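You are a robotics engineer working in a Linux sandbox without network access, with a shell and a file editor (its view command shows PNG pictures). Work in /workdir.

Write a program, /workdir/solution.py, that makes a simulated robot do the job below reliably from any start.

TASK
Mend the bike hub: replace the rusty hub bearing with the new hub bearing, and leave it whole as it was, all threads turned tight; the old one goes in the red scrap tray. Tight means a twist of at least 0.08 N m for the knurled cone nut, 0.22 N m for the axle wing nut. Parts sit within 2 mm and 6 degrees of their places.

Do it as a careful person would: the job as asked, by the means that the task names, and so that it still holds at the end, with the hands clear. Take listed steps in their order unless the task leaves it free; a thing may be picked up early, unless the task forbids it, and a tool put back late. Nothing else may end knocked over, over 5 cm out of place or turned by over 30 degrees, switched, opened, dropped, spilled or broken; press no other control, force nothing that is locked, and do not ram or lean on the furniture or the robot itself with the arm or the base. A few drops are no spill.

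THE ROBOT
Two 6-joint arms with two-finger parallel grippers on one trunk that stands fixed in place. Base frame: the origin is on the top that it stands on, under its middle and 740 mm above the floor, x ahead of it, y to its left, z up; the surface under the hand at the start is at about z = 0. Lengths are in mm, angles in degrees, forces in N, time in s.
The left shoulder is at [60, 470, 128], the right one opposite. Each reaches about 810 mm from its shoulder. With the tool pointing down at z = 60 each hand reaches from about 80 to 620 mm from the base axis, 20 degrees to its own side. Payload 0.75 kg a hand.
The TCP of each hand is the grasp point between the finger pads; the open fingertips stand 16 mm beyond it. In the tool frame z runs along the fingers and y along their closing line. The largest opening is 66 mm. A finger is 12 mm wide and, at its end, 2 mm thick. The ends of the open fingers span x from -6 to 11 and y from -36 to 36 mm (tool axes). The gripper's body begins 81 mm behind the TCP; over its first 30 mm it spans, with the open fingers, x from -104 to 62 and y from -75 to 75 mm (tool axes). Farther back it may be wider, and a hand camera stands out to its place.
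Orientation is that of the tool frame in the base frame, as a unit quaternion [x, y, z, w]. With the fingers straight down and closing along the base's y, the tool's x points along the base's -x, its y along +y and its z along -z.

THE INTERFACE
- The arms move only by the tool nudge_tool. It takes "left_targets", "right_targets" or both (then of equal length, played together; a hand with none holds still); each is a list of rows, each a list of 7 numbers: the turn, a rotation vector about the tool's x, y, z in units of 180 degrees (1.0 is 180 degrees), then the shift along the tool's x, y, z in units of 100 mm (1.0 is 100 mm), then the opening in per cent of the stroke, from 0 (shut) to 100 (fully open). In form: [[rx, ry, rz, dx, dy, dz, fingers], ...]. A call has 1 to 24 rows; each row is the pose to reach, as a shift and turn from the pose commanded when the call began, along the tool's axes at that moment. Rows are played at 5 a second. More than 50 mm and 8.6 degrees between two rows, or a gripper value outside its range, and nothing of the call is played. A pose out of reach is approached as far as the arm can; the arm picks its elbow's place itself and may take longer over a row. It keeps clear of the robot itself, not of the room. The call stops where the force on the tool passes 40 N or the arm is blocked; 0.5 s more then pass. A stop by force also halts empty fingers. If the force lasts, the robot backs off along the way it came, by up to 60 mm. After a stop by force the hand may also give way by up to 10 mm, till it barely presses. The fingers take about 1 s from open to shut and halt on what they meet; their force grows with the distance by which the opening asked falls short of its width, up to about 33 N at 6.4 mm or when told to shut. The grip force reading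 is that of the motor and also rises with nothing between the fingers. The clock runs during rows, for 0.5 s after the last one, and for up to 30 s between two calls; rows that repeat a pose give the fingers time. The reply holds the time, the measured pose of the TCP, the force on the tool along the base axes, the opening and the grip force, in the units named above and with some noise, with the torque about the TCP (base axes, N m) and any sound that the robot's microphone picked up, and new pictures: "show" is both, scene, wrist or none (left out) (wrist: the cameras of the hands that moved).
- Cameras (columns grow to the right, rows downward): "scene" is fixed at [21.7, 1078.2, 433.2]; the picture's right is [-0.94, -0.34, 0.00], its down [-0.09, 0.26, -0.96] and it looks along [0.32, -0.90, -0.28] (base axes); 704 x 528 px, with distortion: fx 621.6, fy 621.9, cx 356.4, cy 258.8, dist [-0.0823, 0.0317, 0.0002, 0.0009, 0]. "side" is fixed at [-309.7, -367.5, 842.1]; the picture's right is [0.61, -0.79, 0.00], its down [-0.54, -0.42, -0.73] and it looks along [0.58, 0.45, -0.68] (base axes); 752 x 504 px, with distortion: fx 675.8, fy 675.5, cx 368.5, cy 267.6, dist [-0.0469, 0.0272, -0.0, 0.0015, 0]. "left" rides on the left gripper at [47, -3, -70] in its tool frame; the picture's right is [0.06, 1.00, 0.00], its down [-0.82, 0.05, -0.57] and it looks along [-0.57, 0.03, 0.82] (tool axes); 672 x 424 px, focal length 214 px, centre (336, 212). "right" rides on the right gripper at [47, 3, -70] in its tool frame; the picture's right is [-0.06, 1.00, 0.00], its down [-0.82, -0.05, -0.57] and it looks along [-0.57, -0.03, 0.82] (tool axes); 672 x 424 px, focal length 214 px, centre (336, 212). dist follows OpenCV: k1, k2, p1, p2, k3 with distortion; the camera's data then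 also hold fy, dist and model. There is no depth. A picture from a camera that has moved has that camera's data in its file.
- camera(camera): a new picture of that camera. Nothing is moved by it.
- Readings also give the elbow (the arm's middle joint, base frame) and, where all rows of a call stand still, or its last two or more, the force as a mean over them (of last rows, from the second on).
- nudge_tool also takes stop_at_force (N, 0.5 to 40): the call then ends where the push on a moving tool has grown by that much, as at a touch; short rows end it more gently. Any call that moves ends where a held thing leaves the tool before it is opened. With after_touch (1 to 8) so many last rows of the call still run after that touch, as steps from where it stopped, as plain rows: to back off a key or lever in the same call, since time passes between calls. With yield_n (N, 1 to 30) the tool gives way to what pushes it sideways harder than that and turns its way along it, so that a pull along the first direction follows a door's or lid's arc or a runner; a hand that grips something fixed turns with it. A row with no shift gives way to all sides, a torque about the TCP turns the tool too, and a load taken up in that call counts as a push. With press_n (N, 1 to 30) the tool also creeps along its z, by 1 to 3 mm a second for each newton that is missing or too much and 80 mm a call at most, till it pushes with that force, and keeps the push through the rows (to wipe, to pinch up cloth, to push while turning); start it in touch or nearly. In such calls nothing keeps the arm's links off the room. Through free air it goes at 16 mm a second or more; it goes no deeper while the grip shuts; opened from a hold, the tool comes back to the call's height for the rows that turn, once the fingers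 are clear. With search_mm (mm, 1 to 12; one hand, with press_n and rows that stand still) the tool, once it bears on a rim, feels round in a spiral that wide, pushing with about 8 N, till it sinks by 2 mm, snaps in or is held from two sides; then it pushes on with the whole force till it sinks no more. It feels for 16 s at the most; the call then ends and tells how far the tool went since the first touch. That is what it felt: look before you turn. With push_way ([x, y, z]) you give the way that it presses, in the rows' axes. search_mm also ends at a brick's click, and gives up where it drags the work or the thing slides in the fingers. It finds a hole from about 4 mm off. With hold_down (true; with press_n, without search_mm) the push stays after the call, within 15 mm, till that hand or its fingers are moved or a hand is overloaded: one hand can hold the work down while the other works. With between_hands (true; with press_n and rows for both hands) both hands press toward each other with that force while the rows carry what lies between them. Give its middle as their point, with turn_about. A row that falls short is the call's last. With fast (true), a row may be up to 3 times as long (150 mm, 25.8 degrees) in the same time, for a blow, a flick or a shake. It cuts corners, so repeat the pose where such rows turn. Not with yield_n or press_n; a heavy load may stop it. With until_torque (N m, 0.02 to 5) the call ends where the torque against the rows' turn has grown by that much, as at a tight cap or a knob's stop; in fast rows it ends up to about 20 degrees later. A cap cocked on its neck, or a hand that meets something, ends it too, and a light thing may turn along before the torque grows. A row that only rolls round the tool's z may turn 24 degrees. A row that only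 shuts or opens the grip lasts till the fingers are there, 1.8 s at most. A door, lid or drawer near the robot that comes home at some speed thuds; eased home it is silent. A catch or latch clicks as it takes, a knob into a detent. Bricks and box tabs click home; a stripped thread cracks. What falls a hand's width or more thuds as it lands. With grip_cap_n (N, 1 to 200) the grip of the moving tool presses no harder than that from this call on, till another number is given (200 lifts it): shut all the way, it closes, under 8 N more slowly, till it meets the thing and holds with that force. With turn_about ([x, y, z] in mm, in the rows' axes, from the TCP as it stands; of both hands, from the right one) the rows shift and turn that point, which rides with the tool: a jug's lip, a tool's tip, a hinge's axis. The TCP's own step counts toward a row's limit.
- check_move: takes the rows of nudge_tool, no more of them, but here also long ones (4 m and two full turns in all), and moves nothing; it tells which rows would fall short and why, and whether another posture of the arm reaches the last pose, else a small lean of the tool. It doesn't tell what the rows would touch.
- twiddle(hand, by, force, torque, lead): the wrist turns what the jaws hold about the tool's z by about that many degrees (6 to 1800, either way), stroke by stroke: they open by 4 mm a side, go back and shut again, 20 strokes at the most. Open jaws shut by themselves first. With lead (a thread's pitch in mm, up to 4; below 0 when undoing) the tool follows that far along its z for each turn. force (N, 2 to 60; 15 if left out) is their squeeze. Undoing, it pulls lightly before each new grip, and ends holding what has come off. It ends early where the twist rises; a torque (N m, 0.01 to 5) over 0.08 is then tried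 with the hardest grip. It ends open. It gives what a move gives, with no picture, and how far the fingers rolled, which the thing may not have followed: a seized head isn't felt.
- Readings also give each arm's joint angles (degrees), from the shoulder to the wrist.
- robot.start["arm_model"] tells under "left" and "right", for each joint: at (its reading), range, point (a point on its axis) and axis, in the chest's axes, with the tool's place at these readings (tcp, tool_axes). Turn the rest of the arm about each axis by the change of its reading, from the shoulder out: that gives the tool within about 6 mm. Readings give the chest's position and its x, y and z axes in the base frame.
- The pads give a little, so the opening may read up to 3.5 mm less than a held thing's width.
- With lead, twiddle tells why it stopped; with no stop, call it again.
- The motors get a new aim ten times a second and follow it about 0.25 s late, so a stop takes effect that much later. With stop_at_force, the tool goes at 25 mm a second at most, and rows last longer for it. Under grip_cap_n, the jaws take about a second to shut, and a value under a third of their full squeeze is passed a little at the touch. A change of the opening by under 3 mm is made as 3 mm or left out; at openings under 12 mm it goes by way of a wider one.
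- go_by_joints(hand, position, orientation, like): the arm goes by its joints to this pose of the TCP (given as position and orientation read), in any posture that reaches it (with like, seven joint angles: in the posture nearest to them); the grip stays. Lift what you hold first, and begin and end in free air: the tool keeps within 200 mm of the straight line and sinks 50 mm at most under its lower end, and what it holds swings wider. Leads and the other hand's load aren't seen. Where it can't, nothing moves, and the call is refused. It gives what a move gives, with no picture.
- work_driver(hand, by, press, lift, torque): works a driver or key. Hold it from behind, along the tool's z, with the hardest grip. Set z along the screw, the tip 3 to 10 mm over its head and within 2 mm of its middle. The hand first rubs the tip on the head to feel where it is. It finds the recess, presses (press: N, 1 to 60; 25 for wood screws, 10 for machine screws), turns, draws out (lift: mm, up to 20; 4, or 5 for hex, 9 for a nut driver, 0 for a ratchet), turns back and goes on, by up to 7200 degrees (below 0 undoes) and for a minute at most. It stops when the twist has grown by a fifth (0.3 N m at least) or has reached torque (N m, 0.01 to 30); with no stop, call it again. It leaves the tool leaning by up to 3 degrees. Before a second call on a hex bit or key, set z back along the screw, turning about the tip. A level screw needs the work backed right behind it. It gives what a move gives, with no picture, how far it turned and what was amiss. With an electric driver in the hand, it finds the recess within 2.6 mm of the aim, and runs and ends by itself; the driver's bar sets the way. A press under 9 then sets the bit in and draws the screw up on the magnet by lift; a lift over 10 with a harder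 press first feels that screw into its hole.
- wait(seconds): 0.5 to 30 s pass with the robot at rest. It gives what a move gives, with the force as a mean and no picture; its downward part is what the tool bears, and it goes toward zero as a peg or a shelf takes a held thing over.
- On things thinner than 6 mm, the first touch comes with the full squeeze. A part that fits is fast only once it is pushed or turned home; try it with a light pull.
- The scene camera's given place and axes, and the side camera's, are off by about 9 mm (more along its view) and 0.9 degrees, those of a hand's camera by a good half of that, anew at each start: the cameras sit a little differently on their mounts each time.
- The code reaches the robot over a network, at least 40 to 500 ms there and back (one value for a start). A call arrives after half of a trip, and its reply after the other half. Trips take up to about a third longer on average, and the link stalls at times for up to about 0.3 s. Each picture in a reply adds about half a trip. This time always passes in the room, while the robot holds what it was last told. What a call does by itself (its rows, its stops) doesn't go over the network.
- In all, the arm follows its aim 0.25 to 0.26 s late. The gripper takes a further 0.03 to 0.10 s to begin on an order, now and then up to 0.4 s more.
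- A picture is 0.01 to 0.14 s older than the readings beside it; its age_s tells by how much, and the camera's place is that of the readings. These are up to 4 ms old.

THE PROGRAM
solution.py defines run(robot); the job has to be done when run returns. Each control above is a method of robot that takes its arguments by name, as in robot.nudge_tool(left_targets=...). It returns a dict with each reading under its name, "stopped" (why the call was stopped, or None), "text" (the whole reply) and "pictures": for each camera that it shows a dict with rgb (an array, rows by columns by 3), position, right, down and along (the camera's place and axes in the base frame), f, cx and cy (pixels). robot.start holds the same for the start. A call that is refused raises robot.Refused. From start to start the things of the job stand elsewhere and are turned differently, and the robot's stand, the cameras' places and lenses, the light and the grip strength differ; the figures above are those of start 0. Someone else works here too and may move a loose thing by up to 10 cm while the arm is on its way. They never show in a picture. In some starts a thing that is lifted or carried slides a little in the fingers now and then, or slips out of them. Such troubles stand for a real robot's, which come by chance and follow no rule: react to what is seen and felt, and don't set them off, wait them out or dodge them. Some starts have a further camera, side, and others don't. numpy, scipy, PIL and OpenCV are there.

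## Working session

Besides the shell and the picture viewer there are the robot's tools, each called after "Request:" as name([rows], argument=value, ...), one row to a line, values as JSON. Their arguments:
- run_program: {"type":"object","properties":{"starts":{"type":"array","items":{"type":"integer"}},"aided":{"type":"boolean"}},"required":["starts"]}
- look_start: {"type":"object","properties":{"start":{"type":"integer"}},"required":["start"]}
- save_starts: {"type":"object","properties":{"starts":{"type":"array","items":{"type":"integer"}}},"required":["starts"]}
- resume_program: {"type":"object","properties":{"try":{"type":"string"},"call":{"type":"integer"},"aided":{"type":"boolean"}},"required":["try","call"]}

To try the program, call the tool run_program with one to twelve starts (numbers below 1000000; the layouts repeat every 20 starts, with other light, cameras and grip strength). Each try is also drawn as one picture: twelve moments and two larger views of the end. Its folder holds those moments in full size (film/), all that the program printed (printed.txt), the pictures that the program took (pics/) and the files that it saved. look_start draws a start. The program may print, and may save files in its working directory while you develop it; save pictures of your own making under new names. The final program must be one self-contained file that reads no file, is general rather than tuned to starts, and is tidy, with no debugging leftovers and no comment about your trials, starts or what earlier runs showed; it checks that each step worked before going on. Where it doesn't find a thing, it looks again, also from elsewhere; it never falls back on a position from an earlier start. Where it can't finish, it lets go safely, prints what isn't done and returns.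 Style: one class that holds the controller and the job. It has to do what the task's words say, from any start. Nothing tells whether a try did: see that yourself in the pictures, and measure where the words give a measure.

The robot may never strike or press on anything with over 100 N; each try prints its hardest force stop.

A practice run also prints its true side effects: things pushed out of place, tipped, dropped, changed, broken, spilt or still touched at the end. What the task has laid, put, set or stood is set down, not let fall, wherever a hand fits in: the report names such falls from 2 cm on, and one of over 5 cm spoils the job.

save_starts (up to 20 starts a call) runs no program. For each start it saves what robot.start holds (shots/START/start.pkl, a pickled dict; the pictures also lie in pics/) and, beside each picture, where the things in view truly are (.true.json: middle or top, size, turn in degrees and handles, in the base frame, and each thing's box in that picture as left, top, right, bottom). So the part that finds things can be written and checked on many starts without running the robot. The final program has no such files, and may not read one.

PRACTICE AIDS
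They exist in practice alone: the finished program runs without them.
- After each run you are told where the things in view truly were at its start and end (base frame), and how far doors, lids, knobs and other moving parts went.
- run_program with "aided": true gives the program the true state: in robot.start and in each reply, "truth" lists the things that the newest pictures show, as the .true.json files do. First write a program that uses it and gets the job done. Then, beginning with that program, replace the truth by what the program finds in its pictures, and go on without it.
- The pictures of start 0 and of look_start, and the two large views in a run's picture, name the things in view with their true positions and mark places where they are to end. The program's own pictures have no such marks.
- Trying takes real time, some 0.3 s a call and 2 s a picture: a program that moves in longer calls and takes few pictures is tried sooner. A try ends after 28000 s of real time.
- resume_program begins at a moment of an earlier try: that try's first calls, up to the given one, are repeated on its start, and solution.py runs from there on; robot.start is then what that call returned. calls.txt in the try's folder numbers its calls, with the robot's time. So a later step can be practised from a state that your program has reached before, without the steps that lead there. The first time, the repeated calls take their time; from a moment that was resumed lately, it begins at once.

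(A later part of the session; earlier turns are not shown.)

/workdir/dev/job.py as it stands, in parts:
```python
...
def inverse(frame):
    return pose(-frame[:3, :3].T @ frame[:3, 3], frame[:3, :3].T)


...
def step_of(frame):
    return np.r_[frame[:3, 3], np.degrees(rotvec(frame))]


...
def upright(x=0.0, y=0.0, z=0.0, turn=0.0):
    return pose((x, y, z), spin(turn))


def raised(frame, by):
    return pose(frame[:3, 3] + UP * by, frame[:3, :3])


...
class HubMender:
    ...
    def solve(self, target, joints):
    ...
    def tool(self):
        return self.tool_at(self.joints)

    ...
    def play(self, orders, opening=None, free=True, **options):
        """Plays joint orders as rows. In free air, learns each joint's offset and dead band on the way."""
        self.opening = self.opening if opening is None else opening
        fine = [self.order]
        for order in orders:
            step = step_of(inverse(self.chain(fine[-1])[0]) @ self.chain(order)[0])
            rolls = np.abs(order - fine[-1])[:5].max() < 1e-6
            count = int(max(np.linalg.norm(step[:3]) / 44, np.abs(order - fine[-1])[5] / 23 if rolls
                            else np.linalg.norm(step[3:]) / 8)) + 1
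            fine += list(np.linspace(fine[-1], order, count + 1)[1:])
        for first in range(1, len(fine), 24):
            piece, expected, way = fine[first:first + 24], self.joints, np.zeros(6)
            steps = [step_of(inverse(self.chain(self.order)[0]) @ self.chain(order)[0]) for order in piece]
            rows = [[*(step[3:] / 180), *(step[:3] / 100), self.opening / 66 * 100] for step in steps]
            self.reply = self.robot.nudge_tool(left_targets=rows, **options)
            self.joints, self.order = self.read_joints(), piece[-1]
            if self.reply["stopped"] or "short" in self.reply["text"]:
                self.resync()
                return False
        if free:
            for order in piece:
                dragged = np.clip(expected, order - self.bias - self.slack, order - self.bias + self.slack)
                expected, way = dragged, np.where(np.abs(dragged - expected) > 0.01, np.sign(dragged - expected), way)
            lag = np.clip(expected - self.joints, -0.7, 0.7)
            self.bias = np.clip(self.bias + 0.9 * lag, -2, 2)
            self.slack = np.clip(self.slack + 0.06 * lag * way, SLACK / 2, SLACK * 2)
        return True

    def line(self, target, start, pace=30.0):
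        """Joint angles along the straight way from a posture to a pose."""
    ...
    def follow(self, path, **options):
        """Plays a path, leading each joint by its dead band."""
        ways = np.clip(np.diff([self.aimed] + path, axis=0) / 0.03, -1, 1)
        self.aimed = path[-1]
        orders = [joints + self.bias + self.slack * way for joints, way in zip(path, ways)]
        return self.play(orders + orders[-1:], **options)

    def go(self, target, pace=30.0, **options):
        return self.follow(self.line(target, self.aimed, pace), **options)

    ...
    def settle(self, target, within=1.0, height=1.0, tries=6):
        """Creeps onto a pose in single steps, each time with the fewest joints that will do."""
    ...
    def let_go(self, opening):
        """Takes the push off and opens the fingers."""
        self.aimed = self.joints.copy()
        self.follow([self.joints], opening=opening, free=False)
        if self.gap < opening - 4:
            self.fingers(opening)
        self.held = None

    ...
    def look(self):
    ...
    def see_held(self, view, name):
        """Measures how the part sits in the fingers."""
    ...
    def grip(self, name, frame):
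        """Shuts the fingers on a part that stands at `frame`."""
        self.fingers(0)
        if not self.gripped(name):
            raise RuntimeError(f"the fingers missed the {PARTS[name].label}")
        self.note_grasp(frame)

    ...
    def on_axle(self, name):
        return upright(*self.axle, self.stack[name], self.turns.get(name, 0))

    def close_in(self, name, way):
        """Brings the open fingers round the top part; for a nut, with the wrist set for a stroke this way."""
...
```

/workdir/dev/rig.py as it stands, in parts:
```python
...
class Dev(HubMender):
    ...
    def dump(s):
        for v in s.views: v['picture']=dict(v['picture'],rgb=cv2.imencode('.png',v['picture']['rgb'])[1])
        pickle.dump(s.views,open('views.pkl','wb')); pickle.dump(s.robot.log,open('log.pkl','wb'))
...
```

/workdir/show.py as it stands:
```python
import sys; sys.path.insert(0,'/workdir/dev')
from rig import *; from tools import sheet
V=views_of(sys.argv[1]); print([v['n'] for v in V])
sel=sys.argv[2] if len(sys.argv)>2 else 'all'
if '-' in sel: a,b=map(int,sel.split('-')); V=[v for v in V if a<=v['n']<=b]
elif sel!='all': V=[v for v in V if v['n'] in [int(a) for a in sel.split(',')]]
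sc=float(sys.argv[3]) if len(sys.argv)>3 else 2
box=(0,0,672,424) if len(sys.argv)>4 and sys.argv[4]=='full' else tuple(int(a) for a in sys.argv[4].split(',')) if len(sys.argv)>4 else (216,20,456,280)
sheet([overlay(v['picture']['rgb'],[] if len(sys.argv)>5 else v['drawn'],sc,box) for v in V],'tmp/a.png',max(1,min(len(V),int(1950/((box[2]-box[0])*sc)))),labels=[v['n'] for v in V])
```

Request:
resume_program(try="032_start6", call=216)

```text
start 6: the program ran to its end; ended at 398 s after 20 calls; force stops 0; side effects: bh rusty is still touched; picture: runs/033_start6/film.png
truly, at the start (base frame, mm): new hub bearing middle [333.0, -95.0, 5.0], turned 159.0 degrees; flanged hub shell middle [210.0, 50.0, 93.0], turned -90.0 degrees; three-lug sprocket middle [210.0, 50.0, 123.0], turned -90.0 degrees; axle spacer middle [210.0, 50.0, 150.0], turned -90.0 degrees; knurled cone nut middle [210.0, 50.0, 137.0], turned -90.0 degrees; axle wing nut middle [210.0, 50.0, 166.0], turned -90.0 degrees; scrap top [143.0, -97.0, 4.0], turned -84.0 degrees; bike hub leaflet middle [442.0, 224.0, 133.0], turned -100.0 degrees; red scrap tray middle [143.0, -97.0, 13.0], turned -84.0 degrees
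truly, at the end (base frame, mm): new hub bearing middle [333.0, -95.0, 5.0], turned 159.0 degrees; flanged hub shell middle [164.0, 274.0, 36.0], turned -61.0 degrees; three-lug sprocket middle [20.0, 180.0, 6.0], turned -121.0 degrees; axle spacer middle [83.0, 100.0, 6.0], turned 60.0 degrees; knurled cone nut middle [132.0, 179.0, 8.0], turned 149.0 degrees; axle wing nut middle [229.0, 192.0, 10.0], turned -60.0 degrees; rusty hub bearing middle [210.0, 50.0, 60.0], turned -90.0 degrees; scrap top [143.0, -97.0, 4.0], turned -84.0 degrees; red scrap tray middle [143.0, -97.0, 13.0], turned -84.0 degrees; bike hub leaflet middle [442.0, 224.0, 133.0], turned -100.0 degrees; chain oil bottle middle [630.0, -490.0, 80.0], turned -106.0 degrees
resumed at 216 371.1 371.1
3 True [-0.   -0.03  0.03] [-0.22  0.25 -0.  ] [1.1, 5.2, -10.7] [-0.39, -0.13, -0.25] 27.8 32.8 [3.72 0.02 9.16] 54.67279305886967 383.4
6 True [ 0.03 -0.04  0.16] [-0.48  0.63  0.22] [2.4, 10.6, -15.0] [-0.34, -0.14, -0.29] 27.8 33.6 [ 3.82 -0.1   9.23] 54.661071541510125 384.5
9 True [ 0.   -0.04  0.28] [-0.58  0.68  0.25] [3.5, 3.7, -16.3] [-0.34, -0.11, -0.23] 27.8 33.1 [ 3.91 -0.11  9.19] 54.758085889931095 385.6
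12 True [0.28 0.18 0.85] [-0.62  0.64  0.39] [4.1, 3.1, -18.9] [-0.35, -0.09, -0.23] 27.8 32.6 [4.22 0.05 9.2 ] 55.13525665024348 386.8
15 True [0.09 0.29 1.26] [-0.71  0.57  0.57] [3.9, 1.6, -21.7] [-0.38, -0.11, -0.29] 27.8 32.6 [ 4.58 -0.15  9.52] 55.07116784866555 387.9
18 True [0.3  0.34 1.99] [-0.9   0.6   0.61] [3.6, 0.8, -23.5] [-0.32, -0.12, -0.25] 28.1 33.0 [ 5.14 -0.32 10.05] 55.03252322158547 389.1
21 True [0.51 0.21 4.35] [-1.05  0.48  0.37] [3.7, -13.1, -21.5] [-0.19, -0.03, -0.06] 28.1 32.8 [ 6.74  0.07 10.84] 55.797067515234424 390.2
24 True [0.51 0.19 4.62] [-1.04  0.48  0.45] [4.1, -9.7, -23.3] [-0.45, 0.06, -0.13] 28.1 33.0 [ 6.86 -0.21 11.48] 55.48674716558595 391.4
27 True [0.24 0.28 5.95] [-1.13  0.43  0.65] [5.5, -9.6, -25.0] [-0.46, 0.11, -0.13] 28.1 33.5 [ 7.83 -0.22 12.38] 55.51625395320203 392.5
30 True [0.55 0.1  7.65] [-1.21  0.26  0.81] [5.0, -11.6, -26.7] [-0.48, 0.06, -0.14] 28.1 33.3 [ 9.17  0.09 13.38] 55.60589027761232 393.6
33 True [0.65 0.3  9.58] [-1.34  0.15  1.04] [5.3, -13.5, -26.9] [-0.51, 0.09, -0.17] 28.1 32.8 [10.45 -0.01 15.03] 55.458384268501995 394.8
36 True [ 0.74  0.14 11.31] [-1.37  0.12  0.98] [5.5, -15.3, -26.3] [-0.55, 0.12, -0.18] 28.1 32.5 [11.75 -0.06 15.65] 55.88406415441446 396.0
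39 True [ 0.74  0.13 12.68] [-1.46  0.05  1.15] [5.6, -14.3, -28.2] [-0.52, 0.07, -0.18] 28.1 32.6 [12.9  -0.23 16.47] 55.902309679238435 397.2
42 True [ 0.75  0.2  14.78] [-1.58 -0.02  1.16] [6.5, -15.9, -27.7] [-0.5, 0.1, -0.21] 28.1 33.4 [14.4  -0.32 17.4 ] 56.34299700117694 398.3
```

```bash
cd /workdir; cat > solution.py <<'EOF'
import sys; sys.path.insert(0,'/workdir/dev')
from rig import *
def show(c,tag,start,ok=True):
    print(tag,ok,(c.tool[:3,3]-start[:3,3]),step_of(inverse(start)@c.tool)[3:],c.reply['left_wrist_force'],c.gap,c.reply['left_gripper_force'],c.grasp[:3,3],'h %.1f'%c.held_height,c.reply['t'],c.reply['stopped'])
def seen(c):
    v=c.look(); c.see_held(v,'old'); c.first_grasp=c.grasp
def run(robot):
    c=Dev(robot)
    try:
        c.failures=1
        # fast pull
        c.close_in('old',1); c.grip('old',c.on_axle('old'))
        start=c.tool; c.aimed=c.joints.copy()
        ok=c.go(raised(start,16),40,free=False); show(c,'pre',start,ok)
        path=c.line(raised(start,50),c.aimed,40); back=c.line(raised(start,12),path[-1],45)
        ok=c.follow(path+path[-1:]+back,free=False); seen(c); show(c,'yank',start,ok)
        if c.held_height<58:
            c.let_go(46); c.aimed=c.joints.copy(); c.go(start,10); c.settle(start,1.3,1.2); c.grip('old',c.on_axle('old'))
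            start=c.tool; c.aimed=c.joints.copy()
            for k,by in enumerate(range(16,45,3)):
                turn=upright(*c.axle,by,8*(-1)**k)@inverse(upright(*c.axle))
                ok=c.go(turn@start,40,free=False); seen(c); show(c,'twist %d'%by,start,ok)
                if not ok or c.gap<20: break
    except Exception as e: traceback.print_exc(); print('FAILED',c.robot.n,e)
    finally: c.dump()
EOF
```

```text
(no output)
```

Request:
resume_program(try="032_start6", call=216)

```text
start 6: the program ran to its end; ended at 387 s after 10 calls; force stops 0; side effects: bh rusty is still touched; picture: runs/034_start6/film.png
truly, at the start (base frame, mm): new hub bearing middle [333.0, -95.0, 5.0], turned 159.0 degrees; flanged hub shell middle [210.0, 50.0, 93.0], turned -90.0 degrees; three-lug sprocket middle [210.0, 50.0, 123.0], turned -90.0 degrees; axle spacer middle [210.0, 50.0, 150.0], turned -90.0 degrees; knurled cone nut middle [210.0, 50.0, 137.0], turned -90.0 degrees; axle wing nut middle [210.0, 50.0, 166.0], turned -90.0 degrees; scrap top [143.0, -97.0, 4.0], turned -84.0 degrees; bike hub leaflet middle [442.0, 224.0, 133.0], turned -100.0 degrees; red scrap tray middle [143.0, -97.0, 13.0], turned -84.0 degrees
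truly, at the end (base frame, mm): new hub bearing middle [333.0, -95.0, 5.0], turned 159.0 degrees; flanged hub shell middle [164.0, 274.0, 36.0], turned -61.0 degrees; three-lug sprocket middle [20.0, 180.0, 6.0], turned -121.0 degrees; axle spacer middle [83.0, 100.0, 6.0], turned 60.0 degrees; knurled cone nut middle [132.0, 179.0, 8.0], turned 149.0 degrees; axle wing nut middle [229.0, 192.0, 10.0], turned -60.0 degrees; rusty hub bearing middle [210.0, 50.0, 61.0], turned -91.0 degrees; scrap top [143.0, -97.0, 4.0], turned -84.0 degrees; red scrap tray middle [143.0, -97.0, 13.0], turned -84.0 degrees; bike hub leaflet middle [442.0, 224.0, 133.0], turned -100.0 degrees; chain oil bottle middle [630.0, -490.0, 80.0], turned -106.0 degrees
resumed at 216 371.1 371.1
pre True [0.11 0.12 3.56] [-1.08  0.72  0.66] [1.7, 5.1, -20.2] 28.4 33.0 [3.7  0.   8.58] h 58.5 384.2 None
yank True [ 0.36  0.76 15.63] [ 0.48 -0.78  0.27] [-1.4, -9.3, 12.5] 28.1 33.0 [12.13 -0.15 14.41] h 60.8 386.6 None
```

```bash
cd /workdir; cat > solution.py <<'EOF'
import sys; sys.path.insert(0,'/workdir/dev')
from rig import *
def show(c,tag,start,ok=True):
    print(tag,ok,(c.tool[:3,3]-start[:3,3]),step_of(inverse(start)@c.tool)[3:],c.reply['left_wrist_force'],c.reply['left_moment'][2],c.gap,c.reply['left_gripper_force'],c.grasp[:3,3],'h %.1f'%c.held_height,c.reply['t'],c.reply['stopped'])
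def seen(c):
    v=c.look(); c.see_held(v,'old'); c.first_grasp=c.grasp
def run(robot):
    c=Dev(robot)
    try:
        c.failures=1
        c.close_in('old',1); c.grip('old',c.on_axle('old'))
        start=c.tool; c.aimed=c.joints.copy()
        for k,by in enumerate([10,12,14,16,16,16,18,18,20,20,22,22,24,24]):
            turn=upright(*c.axle,by,12*(-1)**k)@inverse(upright(*c.axle))
            ok=c.go(turn@start,40,free=False); seen(c); show(c,'twist %d'%by,start,ok)
            if not ok or c.gap<20: break
    except Exception as e: traceback.print_exc(); print('FAILED',c.robot.n,e)
    finally: c.dump()
EOF
```

```text
(no output)
```

Request:
resume_program(try="032_start6", call=216)

```text
start 6: the program ran to its end; ended at 424 s after 38 calls; force stops 0; side effects: bh rusty is still touched; picture: runs/035_start6/film.png
truly, at the start (base frame, mm): new hub bearing middle [333.0, -95.0, 5.0], turned 159.0 degrees; flanged hub shell middle [210.0, 50.0, 93.0], turned -90.0 degrees; three-lug sprocket middle [210.0, 50.0, 123.0], turned -90.0 degrees; axle spacer middle [210.0, 50.0, 150.0], turned -90.0 degrees; knurled cone nut middle [210.0, 50.0, 137.0], turned -90.0 degrees; axle wing nut middle [210.0, 50.0, 166.0], turned -90.0 degrees; scrap top [143.0, -97.0, 4.0], turned -84.0 degrees; bike hub leaflet middle [442.0, 224.0, 133.0], turned -100.0 degrees; red scrap tray middle [143.0, -97.0, 13.0], turned -84.0 degrees
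truly, at the end (base frame, mm): new hub bearing middle [333.0, -95.0, 5.0], turned 159.0 degrees; flanged hub shell middle [164.0, 274.0, 36.0], turned -61.0 degrees; three-lug sprocket middle [20.0, 180.0, 6.0], turned -121.0 degrees; axle spacer middle [83.0, 100.0, 6.0], turned 60.0 degrees; knurled cone nut middle [132.0, 179.0, 8.0], turned 149.0 degrees; axle wing nut middle [229.0, 192.0, 10.0], turned -60.0 degrees; rusty hub bearing middle [210.0, 50.0, 75.0], turned -103.0 degrees; scrap top [143.0, -97.0, 4.0], turned -84.0 degrees; red scrap tray middle [143.0, -97.0, 13.0], turned -84.0 degrees; bike hub leaflet middle [442.0, 224.0, 133.0], turned -100.0 degrees; chain oil bottle middle [630.0, -490.0, 80.0], turned -106.0 degrees
resumed at 216 371.1 371.1
twist 10 True [ 0.15 -0.03  0.06] [-7.37  0.24 -8.66] [1.1, 14.2, -7.0] -0.36 27.8 33.2 [ 4.13 -0.08  9.08] h 54.8 388.0 None
twist 12 True [0.34 0.93 1.16] [6.94 0.44 9.74] [3.8, -23.8, -9.6] 0.35 27.8 33.1 [ 4.07 -0.15  9.11] h 55.9 390.8 None
twist 14 True [ 0.39 -0.24  4.03] [-7.64  0.45 -8.68] [1.1, 14.7, -13.8] -0.34 28.1 33.3 [ 4.74 -0.19  9.69] h 57.9 393.6 None
twist 16 True [0.23 0.58 5.07] [7.19 0.33 9.93] [5.0, -22.3, -16.4] 0.22 28.1 32.8 [ 4.62 -0.15  9.78] h 58.9 396.4 None
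twist 16 True [ 0.53 -0.1   7.05] [-7.61  0.51 -8.72] [1.6, 14.3, -11.3] -0.29 28.1 33.0 [4.71 0.22 9.94] h 60.7 399.2 None
twist 16 True [0.24 0.72 8.04] [7.04 0.43 9.63] [3.8, -22.4, -11.7] 0.38 28.1 32.8 [ 4.51  0.02 10.16] h 61.7 402.0 None
twist 18 True [0.63 0.03 9.65] [-7.54  0.31 -8.72] [1.6, 15.1, -13.2] -0.36 28.1 33.0 [ 4.53  0.12 10.3 ] h 63.2 404.7 None
twist 18 True [ 0.25  0.69 10.4 ] [6.93 0.41 9.65] [2.4, -20.8, -9.8] 0.43 28.1 32.5 [ 4.42  0.05 10.35] h 64.0 407.5 None
twist 20 True [ 0.51  0.21 11.56] [-7.36  0.4  -8.81] [-0.2, 15.0, -11.8] -0.33 28.1 32.7 [ 4.41  0.06 10.45] h 65.0 410.3 None
twist 20 True [ 0.41  0.83 12.25] [6.96 0.26 9.47] [2.5, -20.7, -9.9] 0.38 28.1 32.8 [ 4.35  0.23 10.53] h 65.7 413.1 None
twist 22 True [ 0.48 -0.13 13.55] [-7.67  0.45 -8.9 ] [0.4, 16.6, -12.5] -0.29 28.1 32.5 [ 4.33 -0.07 10.56] h 67.0 415.9 None
twist 22 True [ 0.33  0.9  14.47] [7.16 0.21 9.58] [3.5, -24.7, -12.2] 0.39 28.1 33.3 [ 4.19 -0.09 10.72] h 67.9 418.7 None
twist 24 True [ 0.51 -0.16 15.88] [-7.56  0.31 -8.69] [0.7, 13.7, -12.7] -0.33 28.1 32.6 [ 6.15 -0.15 17.9 ] h 62.4 421.5 None
twist 24 True [ 0.25  0.53 16.68] [7.13 0.13 9.57] [3.6, -21.0, -12.5] 0.38 28.1 32.9 [ 6.04 -0.18 18.02] h 63.2 424.3 None
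```

```bash
cd /workdir; python3 show.py 035_start6 all 2 256,90,416,230 >/dev/null; cp tmp/a.png tmp/b.png; grep "held" runs/035_start6/notes.txt | tail -8; cat > solution.py <<'EOF'
import sys; sys.path.insert(0,'/workdir/dev')
from rig import *
def show(c,tag,start,ok=True):
    print(tag,ok,(c.tool[:3,3]-start[:3,3]),step_of(inverse(start)@c.tool)[3:],c.reply['left_wrist_force'],c.reply['left_moment'][2],c.gap,c.reply['t'],c.reply['stopped'])
def run(robot):
    c=Dev(robot)
    try:
        c.failures=1
        c.close_in('old',1); c.grip('old',c.on_axle('old'))
        start=c.tool; c.aimed=c.joints.copy()
        def at(by,t): return upright(*c.axle,by,t)@inverse(upright(*c.axle))@start
        by=10
        for call in range(3):
            path=[c.aimed]
            for k in range(23):
                by+=0.45
                path.append(c.solve(at(by,[0,7,14,7,0,-7,-14,-7][k%8]),path[-1]))
            ok=c.follow(path[1:],free=False); show(c,'wiggle %.0f'%by,start,ok)
        by=c.tool[2,3]-start[2,3]+8
        while by<135:
            by+=8
            ok=c.go(at(by,0),4,free=False); show(c,'pull %.0f'%by,start,ok)
            if not ok or c.gap<20: break
        c.look()
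    except Exception as e: traceback.print_exc(); print('FAILED',c.robot.n,e)
    finally: c.dump()
EOF
```

```text
[242] held old [ 4.42  0.05 10.35] [ 0.14 -0.    0.03  0.27 -0.   -0.  ] 0.84 28.10
[244] held old [ 4.41  0.06 10.45] [ 0.06  0.04 -0.08 -0.25 -0.11  0.  ] 0.84 28.10
[246] held old [ 4.35  0.23 10.53] [-0.    0.2  -0.03  0.07 -0.06  0.  ] 0.84 28.10
[248] held old [ 4.33 -0.07 10.56] [ 0.18 -0.24 -0.01 -0.15 -0.02  0.  ] 0.83 28.10
[250] held old [ 4.19 -0.09 10.72] [ 0.19  0.08 -0.05  0.32  0.03  0.  ] 0.73 28.10
[252] held old [ 4.25  0.   10.68] [-0.11  0.05 -0.01 -0.23 -0.24  0.  ] 0.70 28.10
[252] held wide [ 6.15 -0.15 17.9 ] [  2.44   1.26  -6.91 -11.35  18.24  -0.01] 0.89
[254] held old [ 6.04 -0.18 18.02] [0.15 0.06 0.03 0.13 0.16 0.  ] 0.84 28.10
```

Request:
resume_program(try="032_start6", call=216)

```text
start 6: the program ran to its end; ended at 408 s after 18 calls; force stops 0; side effects: none; picture: runs/036_start6/film.png
truly, at the start (base frame, mm): new hub bearing middle [333.0, -95.0, 5.0], turned 159.0 degrees; flanged hub shell middle [210.0, 50.0, 93.0], turned -90.0 degrees; three-lug sprocket middle [210.0, 50.0, 123.0], turned -90.0 degrees; axle spacer middle [210.0, 50.0, 150.0], turned -90.0 degrees; knurled cone nut middle [210.0, 50.0, 137.0], turned -90.0 degrees; axle wing nut middle [210.0, 50.0, 166.0], turned -90.0 degrees; scrap top [143.0, -97.0, 4.0], turned -84.0 degrees; bike hub leaflet middle [442.0, 224.0, 133.0], turned -100.0 degrees; red scrap tray middle [143.0, -97.0, 13.0], turned -84.0 degrees
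truly, at the end (base frame, mm): new hub bearing middle [333.0, -95.0, 5.0], turned 159.0 degrees; flanged hub shell middle [164.0, 274.0, 36.0], turned -61.0 degrees; three-lug sprocket middle [20.0, 180.0, 6.0], turned -121.0 degrees; axle spacer middle [83.0, 100.0, 6.0], turned 60.0 degrees; knurled cone nut middle [132.0, 179.0, 8.0], turned 149.0 degrees; axle wing nut middle [229.0, 192.0, 10.0], turned -60.0 degrees; rusty hub bearing middle [210.0, 50.0, 81.0], turned -90.0 degrees; scrap top [143.0, -97.0, 4.0], turned -84.0 degrees; red scrap tray middle [143.0, -97.0, 13.0], turned -84.0 degrees; bike hub leaflet middle [442.0, 224.0, 133.0], turned -100.0 degrees; chain oil bottle middle [630.0, -490.0, 80.0], turned -106.0 degrees
resumed at 216 371.1 371.1
wiggle 20 True [0.09 0.59 7.18] [ 7.75  0.01 11.47] [3.7, -26.5, -15.2] 0.39 27.8 389.6 None
wiggle 31 True [ 0.08  0.63 17.75] [ 7.96  0.08 11.4 ] [4.0, -26.1, -14.9] 0.3 28.1 395.9 None
wiggle 41 True [-0.3   0.59 27.74] [ 7.88  0.02 11.15] [2.8, -25.5, -12.9] 0.42 28.1 402.2 None
pull 44 True [-0.42 -0.   29.88] [-0.69  0.51  0.96] [2.5, 10.8, -16.5] -0.34 28.1 403.6 None
pull 52 True [-0.25 -0.1  32.5 ] [-0.98  0.46  1.02] [5.5, -7.6, -24.0] -0.16 28.1 404.9 None
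pull 60 True [-0.15 -0.45 38.05] [-1.28  0.26  1.27] [3.9, -12.4, -24.5] -0.21 27.8 406.3 None
pull 68 False [ 1.54  0.86 57.5 ] [-0.52  0.04  0.52] [-1.1, 8.7, -0.4] -0.18 9.5 407.5 stopped in row 3 (left hand): the held thing left the tool; the commanded pose is now the measured one
```

View /workdir/tmp/b.png

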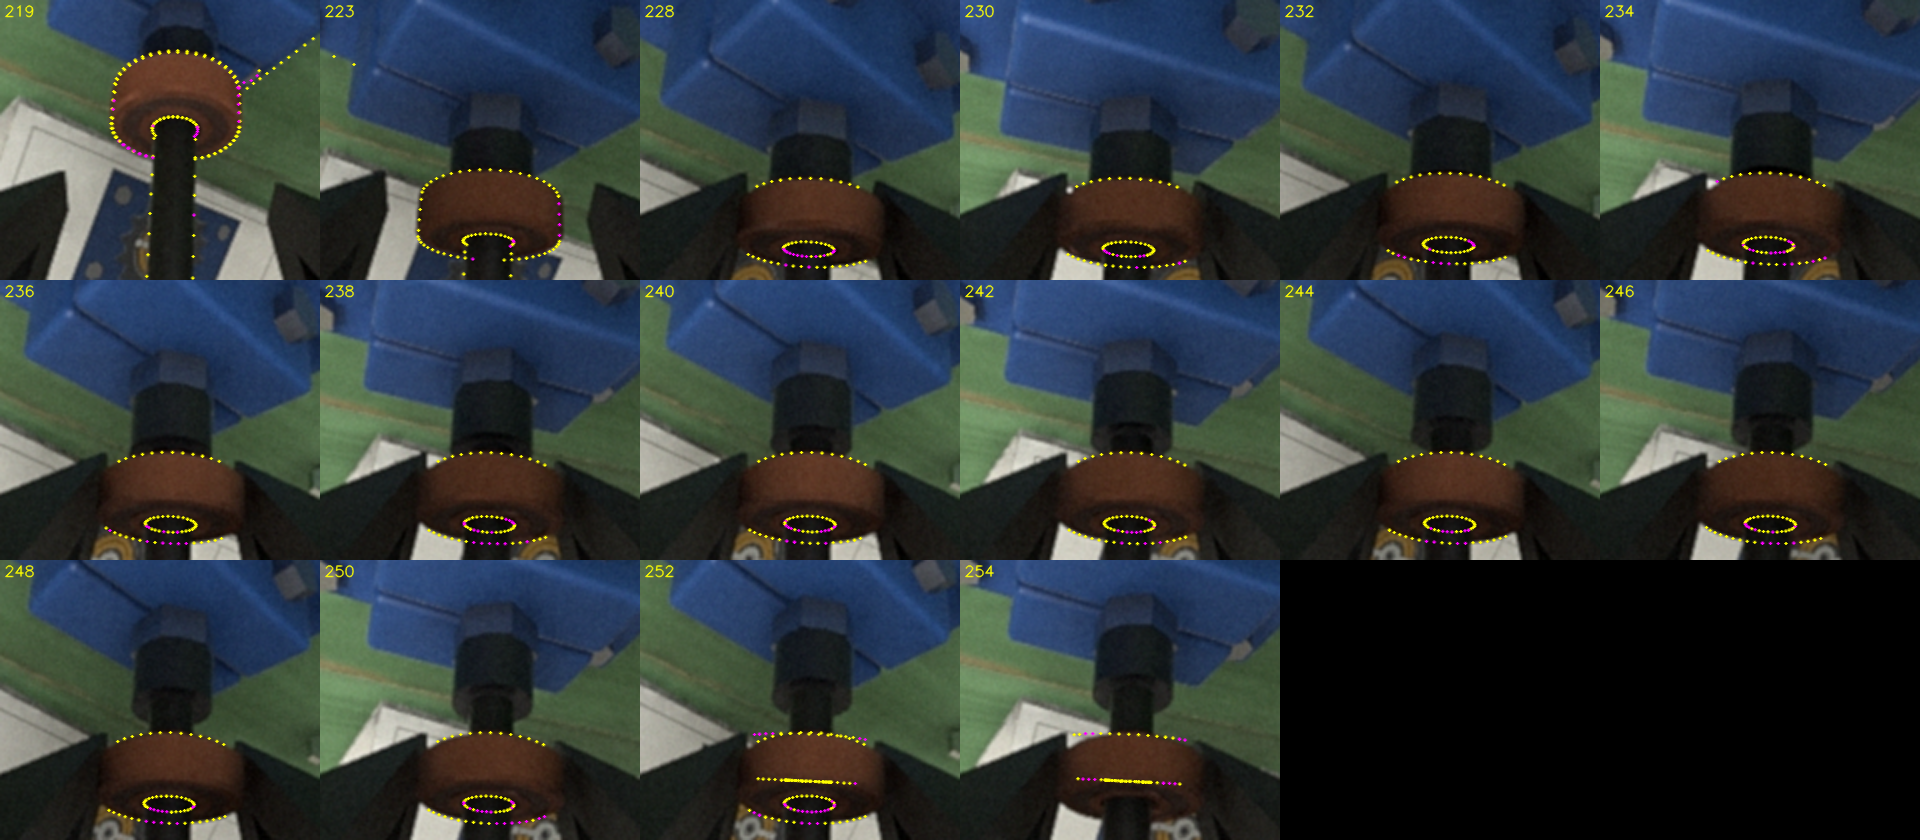

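```bash
cd /workdir/runs; grep "lower\|seat\|aimed\|feel\|MARK" 032_start3/notes.txt | sed -n '/install new 274/,/install cone/p' | cut -c1-120; echo; grep "lower\|seat\|aimed\|feel\|MARK\|match shell\|grip shell" 032_start11/notes.txt | sed -n '/install new/,$p' | cut -c1-120 | head -32; cd ..; python3 show.py 032_start11 232-240 1 full
```

```text
[274] MARK install new 274 t 482.90 wall 411 cpu 11
[293] aimed [ 0.3  -0.77] 168.13 0.78
[294] feel [ 0.23 -0.31] 165.39 [-4.4, 13.6, -5.3] 28.70 2
[295] feel [-0.02 -0.62] 162.68 [0.6, -2.4, 3.7] 28.70 2
[296] feel [-0.4 -0.6] 160.53 [-0.6, 0.7, 3.2] 28.70 2
[297] lower 132 [-0.85 -0.14] 135.03 [0.9, -3.4, 7.5] 28.70
[300] seat new 135.15
[300] MARK install shell 300 t 517.40 wall 441 cpu 12
[317] aimed [-0.47  0.13] 168.61 0.17
[318] feel [ 0.97 -1.18] 164.56 [1.4, -3.1, 4.1] 33.20 0
[319] feel [ 0.29 -1.39] 160.18 [3.5, -14.8, 3.3] 33.20 0
[320] lower 61 [ 0.04 -1.72] 68.49 [-1.2, 4.8, 17.8] 33.20
[321] lower 51 [ 0.06 -1.89] 58.58 [-1.3, 4.1, 16.2] 33.20
[322] lower 47 [-0.17 -1.97] 55.45 [-2.2, 5.6, 21.0] 33.20
[323] lower 43 [-0.16 -2.34] 55.24 [-1.9, 8.2, 27.2] 33.20
[326] seat shell 56.98
[326] MARK install sprocket 326 t 556.20 wall 483 cpu 13
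[343] aimed [-0.5   0.66] 131.73 0.06
[344] feel [0.31 0.01] 129.03 [-0.6, 4.4, 1.1] 42.00 0
[345] feel [ 0.32 -0.24] 129.01 [0.4, -3.6, 11.8] 42.00 0
[346] feel [ 0.28 -0.51] 129.00 [1.8, -4.4, 10.1] 42.00 0
[347] feel [-0.73  0.8 ] 128.22 [2.6, -9.6, 1.5] 42.00 1
[348] feel [-0.16 -1.43] 126.57 [-3.0, 12.8, -3.6] 42.00 2
[349] feel [-0.1  -1.28] 126.21 [-0.1, -0.8, 4.5] 42.00 2
[350] feel [-0.28 -0.56] 123.93 [0.1, -1.2, 3.3] 42.00 2
[351] lower 113 [-0.   -0.31] 117.15 [1.2, -4.9, 13.3] 42.00
[354] seat sprocket 116.98
[354] MARK install cone 354 t 592.60 wall 522 cpu 15

[213] MARK install new 213 t 453.90 wall 390 cpu 8
[225] aimed [0.03 0.42] 169.44 0.17
[226] feel [-0.08 -0.33] 166.13 [1.0, -1.1, 4.6] 28.30 0
[227] feel [ 0.71 -0.13] 162.92 [3.1, -10.0, 3.0] 28.30 0
[228] feel [ 1.2  -0.08] 159.50 [1.2, -0.2, 4.2] 28.30 0
[229] lower 132 [ 0.31 -0.38] 134.68 [0.1, 0.0, 10.1] 28.30
[232] seat new 136.07
[232] MARK install shell 232 t 487.70 wall 418 cpu 9
[232] grip shell -117.98 0.00 19.12
[234] match shell [ 87.48 292.39   0.44] -15.97 [-0.03  0.71 -0.06 -0.01 -0.    0.01] 0.02 0.00
[236] match shell [189.08 312.15   0.09] -21.39 [ 1.63 -0.39  0.09  0.02  0.05 -3.39] 0.40 1.00
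[236] match shell [-16.32 255.     0.09] -20.00 [-2.61 -1.76  0.09  0.05 -0.1  -5.  ] 0.31 0.42
[236] match shell [-122.41  217.13   -0.  ] 17.88 [-0.03  0.12 -0.   -0.   -0.   -0.12] 0.10 1.00
[236] match shell [-122.8   232.86    0.03] 18.30 [-0.49 -0.02  0.03  0.   -0.01  0.3 ] 0.14 1.00
[236] grip shell -51.39 0.00 -2.00
[238] match shell [191.65 311.33  -0.05] -28.27 [-0.53  0.1  -0.14  0.02  0.03  2.12] 0.28 0.92
[240] match shell [200.78 305.24   0.02] -27.01 [ 0.43  0.25  0.02  0.01 -0.03 -0.01] 0.80 1.00
[240] match shell [53.58 98.67 -0.05] -12.37 [ 1.17  0.72 -0.05 -0.01  0.04 -0.37] 0.17 1.00
[240] match shell [183.28 311.04  -0.02] -16.76 [-0.22  0.8  -0.02 -0.01  0.   -1.76] 0.43 1.00
[240] match shell [21.31 70.23  0.13] 35.02 [-2.4   1.76  0.13  0.02 -0.12 -0.98] 0.36 0.83
[0, 2, 4, 6, 8, 10, 12, 14, 17, 89, 91, 95, 100, 103, 106, 109, 111, 116, 118, 120, 155, 157, 160, 165, 167, 170, 173, 175, 180, 182, 185, 188, 190, 195, 197, 199, 204, 206, 208, 213, 215, 217, 221, 223, 225, 232, 234, 236, 238, 240]
```

View /workdir/tmp/a.png

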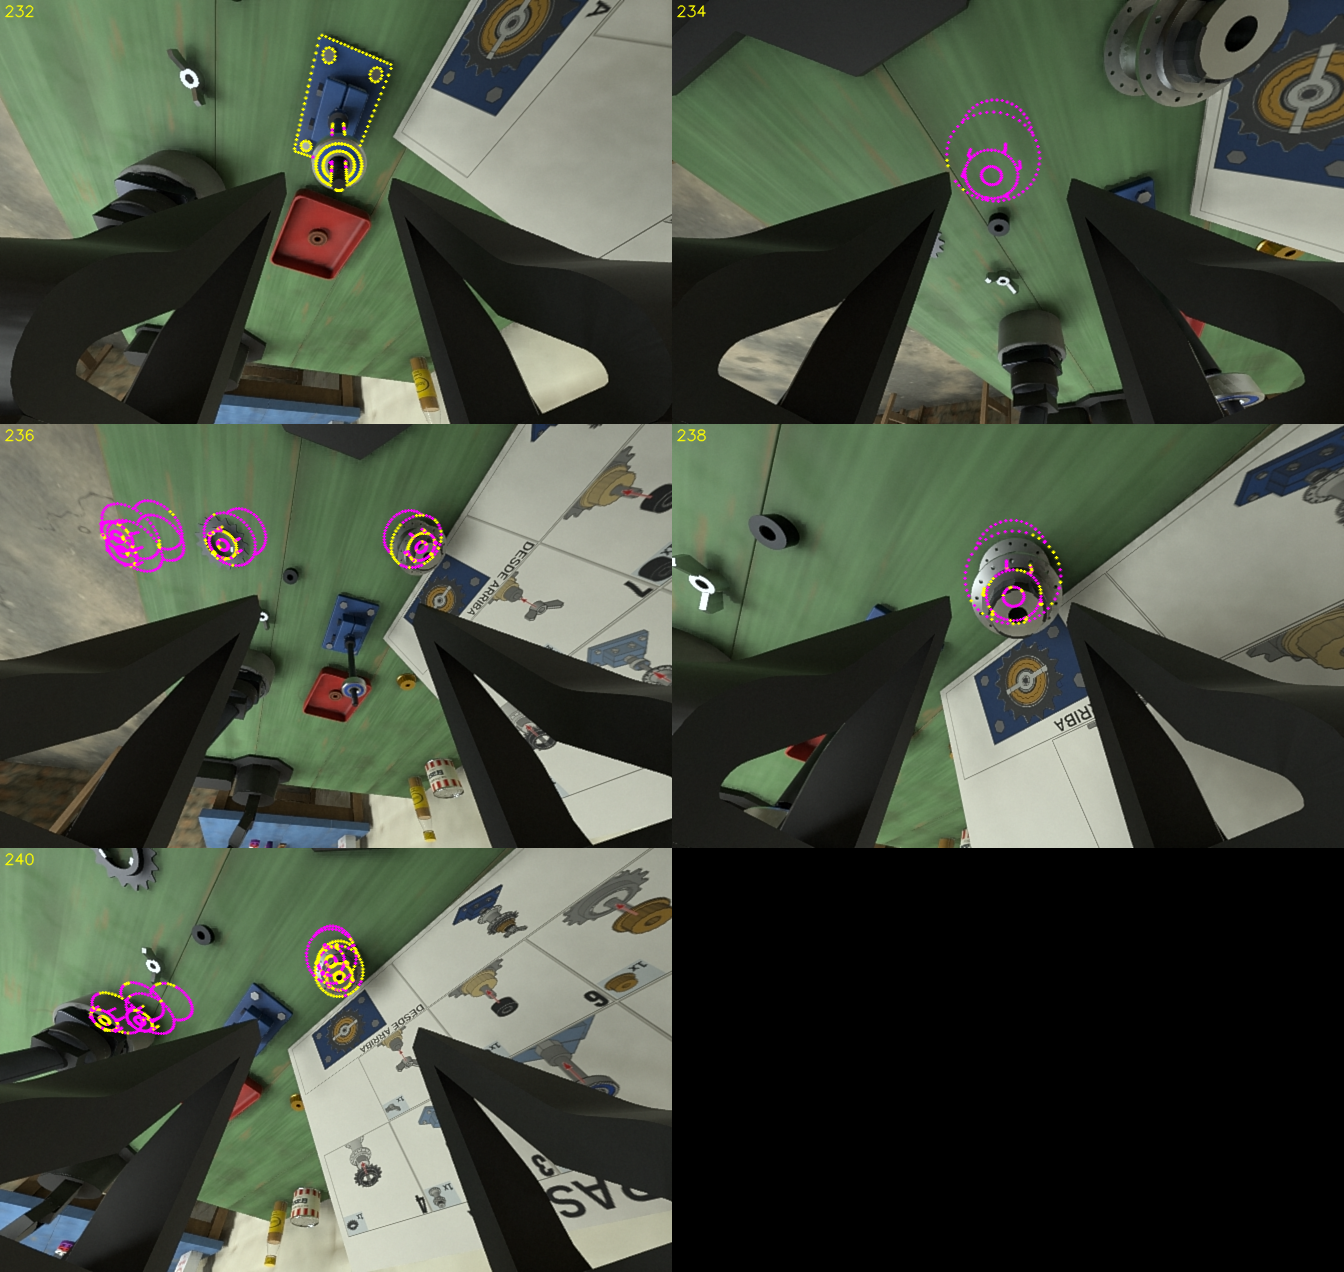

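```bash
cd /workdir/runs; for s in 14 19 2 11; do echo == $s; grep "held" 032_start$s/notes.txt | sed 's/\] \[.*\] /] /' | cut -c1-60 | tr '\n' ';' | cut -c1-1500; echo; done; grep -v "^ \|Trace\|calibrate\|spot" 032_start3/notes.txt | sed -n '/install new 232/,/install shell/p' | grep -v "match.* 0\.[0-4]" | cut -c1-130 | head -24; sed -n 240,245p 032_start3/trace.txt | sed 's/nudge_tool //; s/w=[0-9]* //; s/left_targets//' | cut -c1-300; cd ..; python3 show.py 032_start3 232-276 0.95 full
```

```text
== 14
[89] held wing [ 0.    0.02 18.85] 0.80 15.30;[91] held wing [ 0.14  0.03 18.61] 0.84 15.30;[94] held wing [ 0.2   0.02 18.58] 0.86 15.30;[108] held spacer [ 2.55 -0.15 18.3 ] 0.84 20.50;[110] held spacer [ 2.38 -0.13 18.52] 1.00 20.50;[162] held cone [-0.32 -0.2  20.14] 0.57 28.50;[162] held wide [-0.11 -0.26 19.9 ] 0.62;[164] held cone [-0.13 -0.34 20.16] 0.93 28.50;[166] held cone [-0.17 -0.26 20.09] 0.85 28.50;[179] held sprocket [ 1.57 -0.11 18.77] 0.84 42.00;

== 19
[92] held wing [ 0.29  0.04 18.65] 0.68 15.40;[92] held wide [-0.53  0.07 21.48] 0.65;[94] held wing [ 0.33  0.05 18.58] 0.70 15.40;[97] held wing [ 0.29  0.02 18.66] 0.66 15.40;[97] held wide [-0.19  0.14 21.59] 0.64;[111] held spacer [ 2.65  0.02 17.88] 0.90 20.50;[113] held spacer [ 2.64  0.05 17.83] 1.00 20.50;[159] held cone [ 0.63  0.03 19.86] 0.86 28.60;[161] held cone [ 0.76  0.06 19.76] 0.93 28.60;

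== 2
[100] held wing [ 1.35  0.2  19.92] 0.63 14.90;[100] held wide [-0.97  0.1  25.11] 0.60;[102] held wing [ 1.51  0.18 19.71] 0.72 14.90;[105] held wing [ 1.4   0.07 19.78] 0.62 14.90;[105] held wide [ 6.39 -0.07 13.96] 0.74;[119] held spacer [ 2.53 -0.02 17.51] 0.91 20.50;[121] held spacer [ 2.52  0.   17.55] 1.00 20.50;[169] held cone [-0.88 -0.14 20.87] 0.78 28.50;[171] held cone [-0.83 -0.04 20.87] 0.82 28.50;[174] held cone [-0.8  -0.03 20.63] 0.99 28.50;[187] held sprocket [ 2.19 -0.01 18.5 ] 0.89 41.90;[191] held sprocket [ 2.22  0.02 18.54] 0.96 41.90;[206] held shell [ 1.33  0.17 80.05] 0.90 33.20;[206] held wide [ 1.19  0.14 80.14] 0.90;

== 11
[89] held wing [ 0.15 -0.11 15.87] 0.84 16.00;[91] held wing [ 0.16 -0.15 15.83] 0.87 16.00;[95] held wing [ 0.09 -0.14 15.79] 0.91 16.00;[109] held spacer [ 0.78 -0.05 18.35] 1.00 20.70;[111] held spacer [ 0.79 -0.04 18.19] 1.00 20.70;[155] held cone [ 0.39 -0.04 20.17] 0.67 29.10;[155] held wide [ 0.6  -0.05 19.94] 0.70;[157] held cone [ 0.42  0.02 20.24] 0.93 29.10;[160] held cone [ 0.49 -0.05 20.08] 0.98 29.10;[173] held sprocket [ 2.03 -0.1  21.33] 0.90 43.10;[175] held sprocket [ 2.05 -0.08 21.31] 0.93 43.10;[188] held shell [ 0.88 -0.16 78.42] 0.86 33.00;[190] held shell [ 0.8  -0.04 78.45] 0.88 33.00;[204] held old [6.56 0.05 6.23] 0.54 28.30;[204] held wide [ 3.25 -0.46 14.6 ] 0.94;[208] held old [ 3.4  -0.06 14.41] 0.91 28.30;[221] held new [ 1.87 -0.   17.04] 1.00 28.30;[223] held new [ 1.86 -0.01 17.04] 1.00 28.30;[225] held new [ 1.85 -0.01 17.04] 1.00 28.30;

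[232] MARK install new 232 t 416.40 wall 369 cpu 10
[232] grip new -90.00 15.00 1.79
[245] TROUBLE new the fingers missed the new bearing
[253] MARK install new 253 t 447.60 wall 389 cpu 11
[253] grip new 15.00 0.00 -1.57
[266] TROUBLE new the fingers missed the new bearing
[274] MARK install new 274 t 482.90 wall 411 cpu 11
[274] grip new -180.00 28.00 4.48
[285] held new [ 5.18  0.02 18.73] [ 0.25 -0.02 -0.01  0.17 -0.16  0.  ] 1.00 28.70
[287] held new [ 5.16  0.01 18.82] [ 0.19 -0.   -0.08 -0.   -0.01 -0.  ] 0.95 28.70
[291] held new [ 5.16  0.02 18.82] [ 0.19 -0.02 -0.08  0.04 -0.04  0.  ] 0.95 28.70
[293] aimed [ 0.3  -0.77] 168.13 0.78
[294] feel [ 0.23 -0.31] 165.39 [-4.4, 13.6, -5.3] 28.70 2
[295] feel [-0.02 -0.62] 162.68 [0.6, -2.4, 3.7] 28.70 2
[296] feel [-0.4 -0.6] 160.53 [-0.6, 0.7, 3.2] 28.70 2
[297] lower 132 [-0.85 -0.14] 135.03 [0.9, -3.4, 7.5] 28.70
[300] seat new 135.15
[300] MARK install shell 300 t 517.40 wall 441 cpu 12
240 t=428.4 {'': 1} p=[60.9, 53.8, 41.8] F=[0.9, 0.2, 3.8] M=[0.24, 0.12, 0.06] gap=43.0,0.1 q=[89.9, 11.0, 0.0, 115.5, 0.0, 36.2, -1.2] ["left hand out of reach, approached as far as the arm can: row 1 (row 1: the arm would meet the robot's body; short by 24.0 mm and 1.0 degrees)"]
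241 t=429.2 {'': 1} p=[60.9, 53.9, 41.7] F=[0.0, -0.3, 4.1] M=[0.24, 0.08, 0.06] gap=43.0,0.1 q=[89.9, 11.0, 0.0, 115.5, 0.0, 36.2, -1.2] ["left hand out of reach, approached as far as the arm can: row 1 (row 1: the arm would meet the robot's body; short by 23.0 mm and 1.0 degrees)"]
242 t=430.0 {'': 1} p=[60.9, 54.1, 41.6] F=[-0.1, 0.1, 3.4] M=[0.26, 0.06, 0.01] gap=43.0,0.1 q=[89.9, 11.0, 0.0, 115.5, 0.0, 36.2, -1.2] ["left hand out of reach, approached as far as the arm can: row 1 (row 1: the arm would meet the robot's body; short by 24.0 mm and 1.0 degrees)"]
243 t=430.8 {'': 1} p=[60.9, 54.2, 41.5] F=[0.4, 1.1, 3.3] M=[0.22, 0.1, 0.06] gap=43.0,0.1 q=[89.9, 11.1, 0.0, 115.5, 0.0, 36.2, -1.2] ["left hand out of reach, approached as far as the arm can: row 1 (row 1: the arm would meet the robot's body; short by 21.0 mm and 1.0 degrees)"]
244 t=431.7 {'': 1} p=[60.9, 54.2, 41.3] F=[0.1, 0.8, 4.0] M=[0.24, 0.11, 0.07] gap=43.0,0.1 q=[89.9, 11.1, 0.0, 115.6, 0.0, 36.2, -1.2] ["left hand out of reach, approached as far as the arm can: row 1 (row 1: the arm would meet the robot's body; short by 23.0 mm and 1.0 degrees)"]
245 t=433.1 {'': 1} p=[60.8, 54.0, 41.2] F=[-1.1, -2.2, 4.0] M=[0.34, -0.06, -0.06] gap=0.0,23.5 q=[89.9, 11.1, 0.0, 115.6, 0.0, 36.1, -1.2] []
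[0, 2, 4, 6, 8, 10, 12, 14, 18, 81, 83, 86, 91, 93, 95, 99, 101, 107, 109, 111, 143, 145, 148, 153, 155, 158, 162, 164, 169, 171, 174, 177, 179, 186, 188, 190, 197, 199, 203, 214, 217, 219, 223, 225, 227, 232, 234, 238, 249, 251, 253, 255, 259, 270, 272, 274, 276, 280, 285, 287, 291, 300, 303, 306, 311, 313, 317, 326, 328, 331, 335, 337, 340, 354, 356, 359, 363, 366, 368, 373, 421, 424, 426, 430, 432, 434, 440, 442, 445, 449, 452, 454, 469, 572]
```

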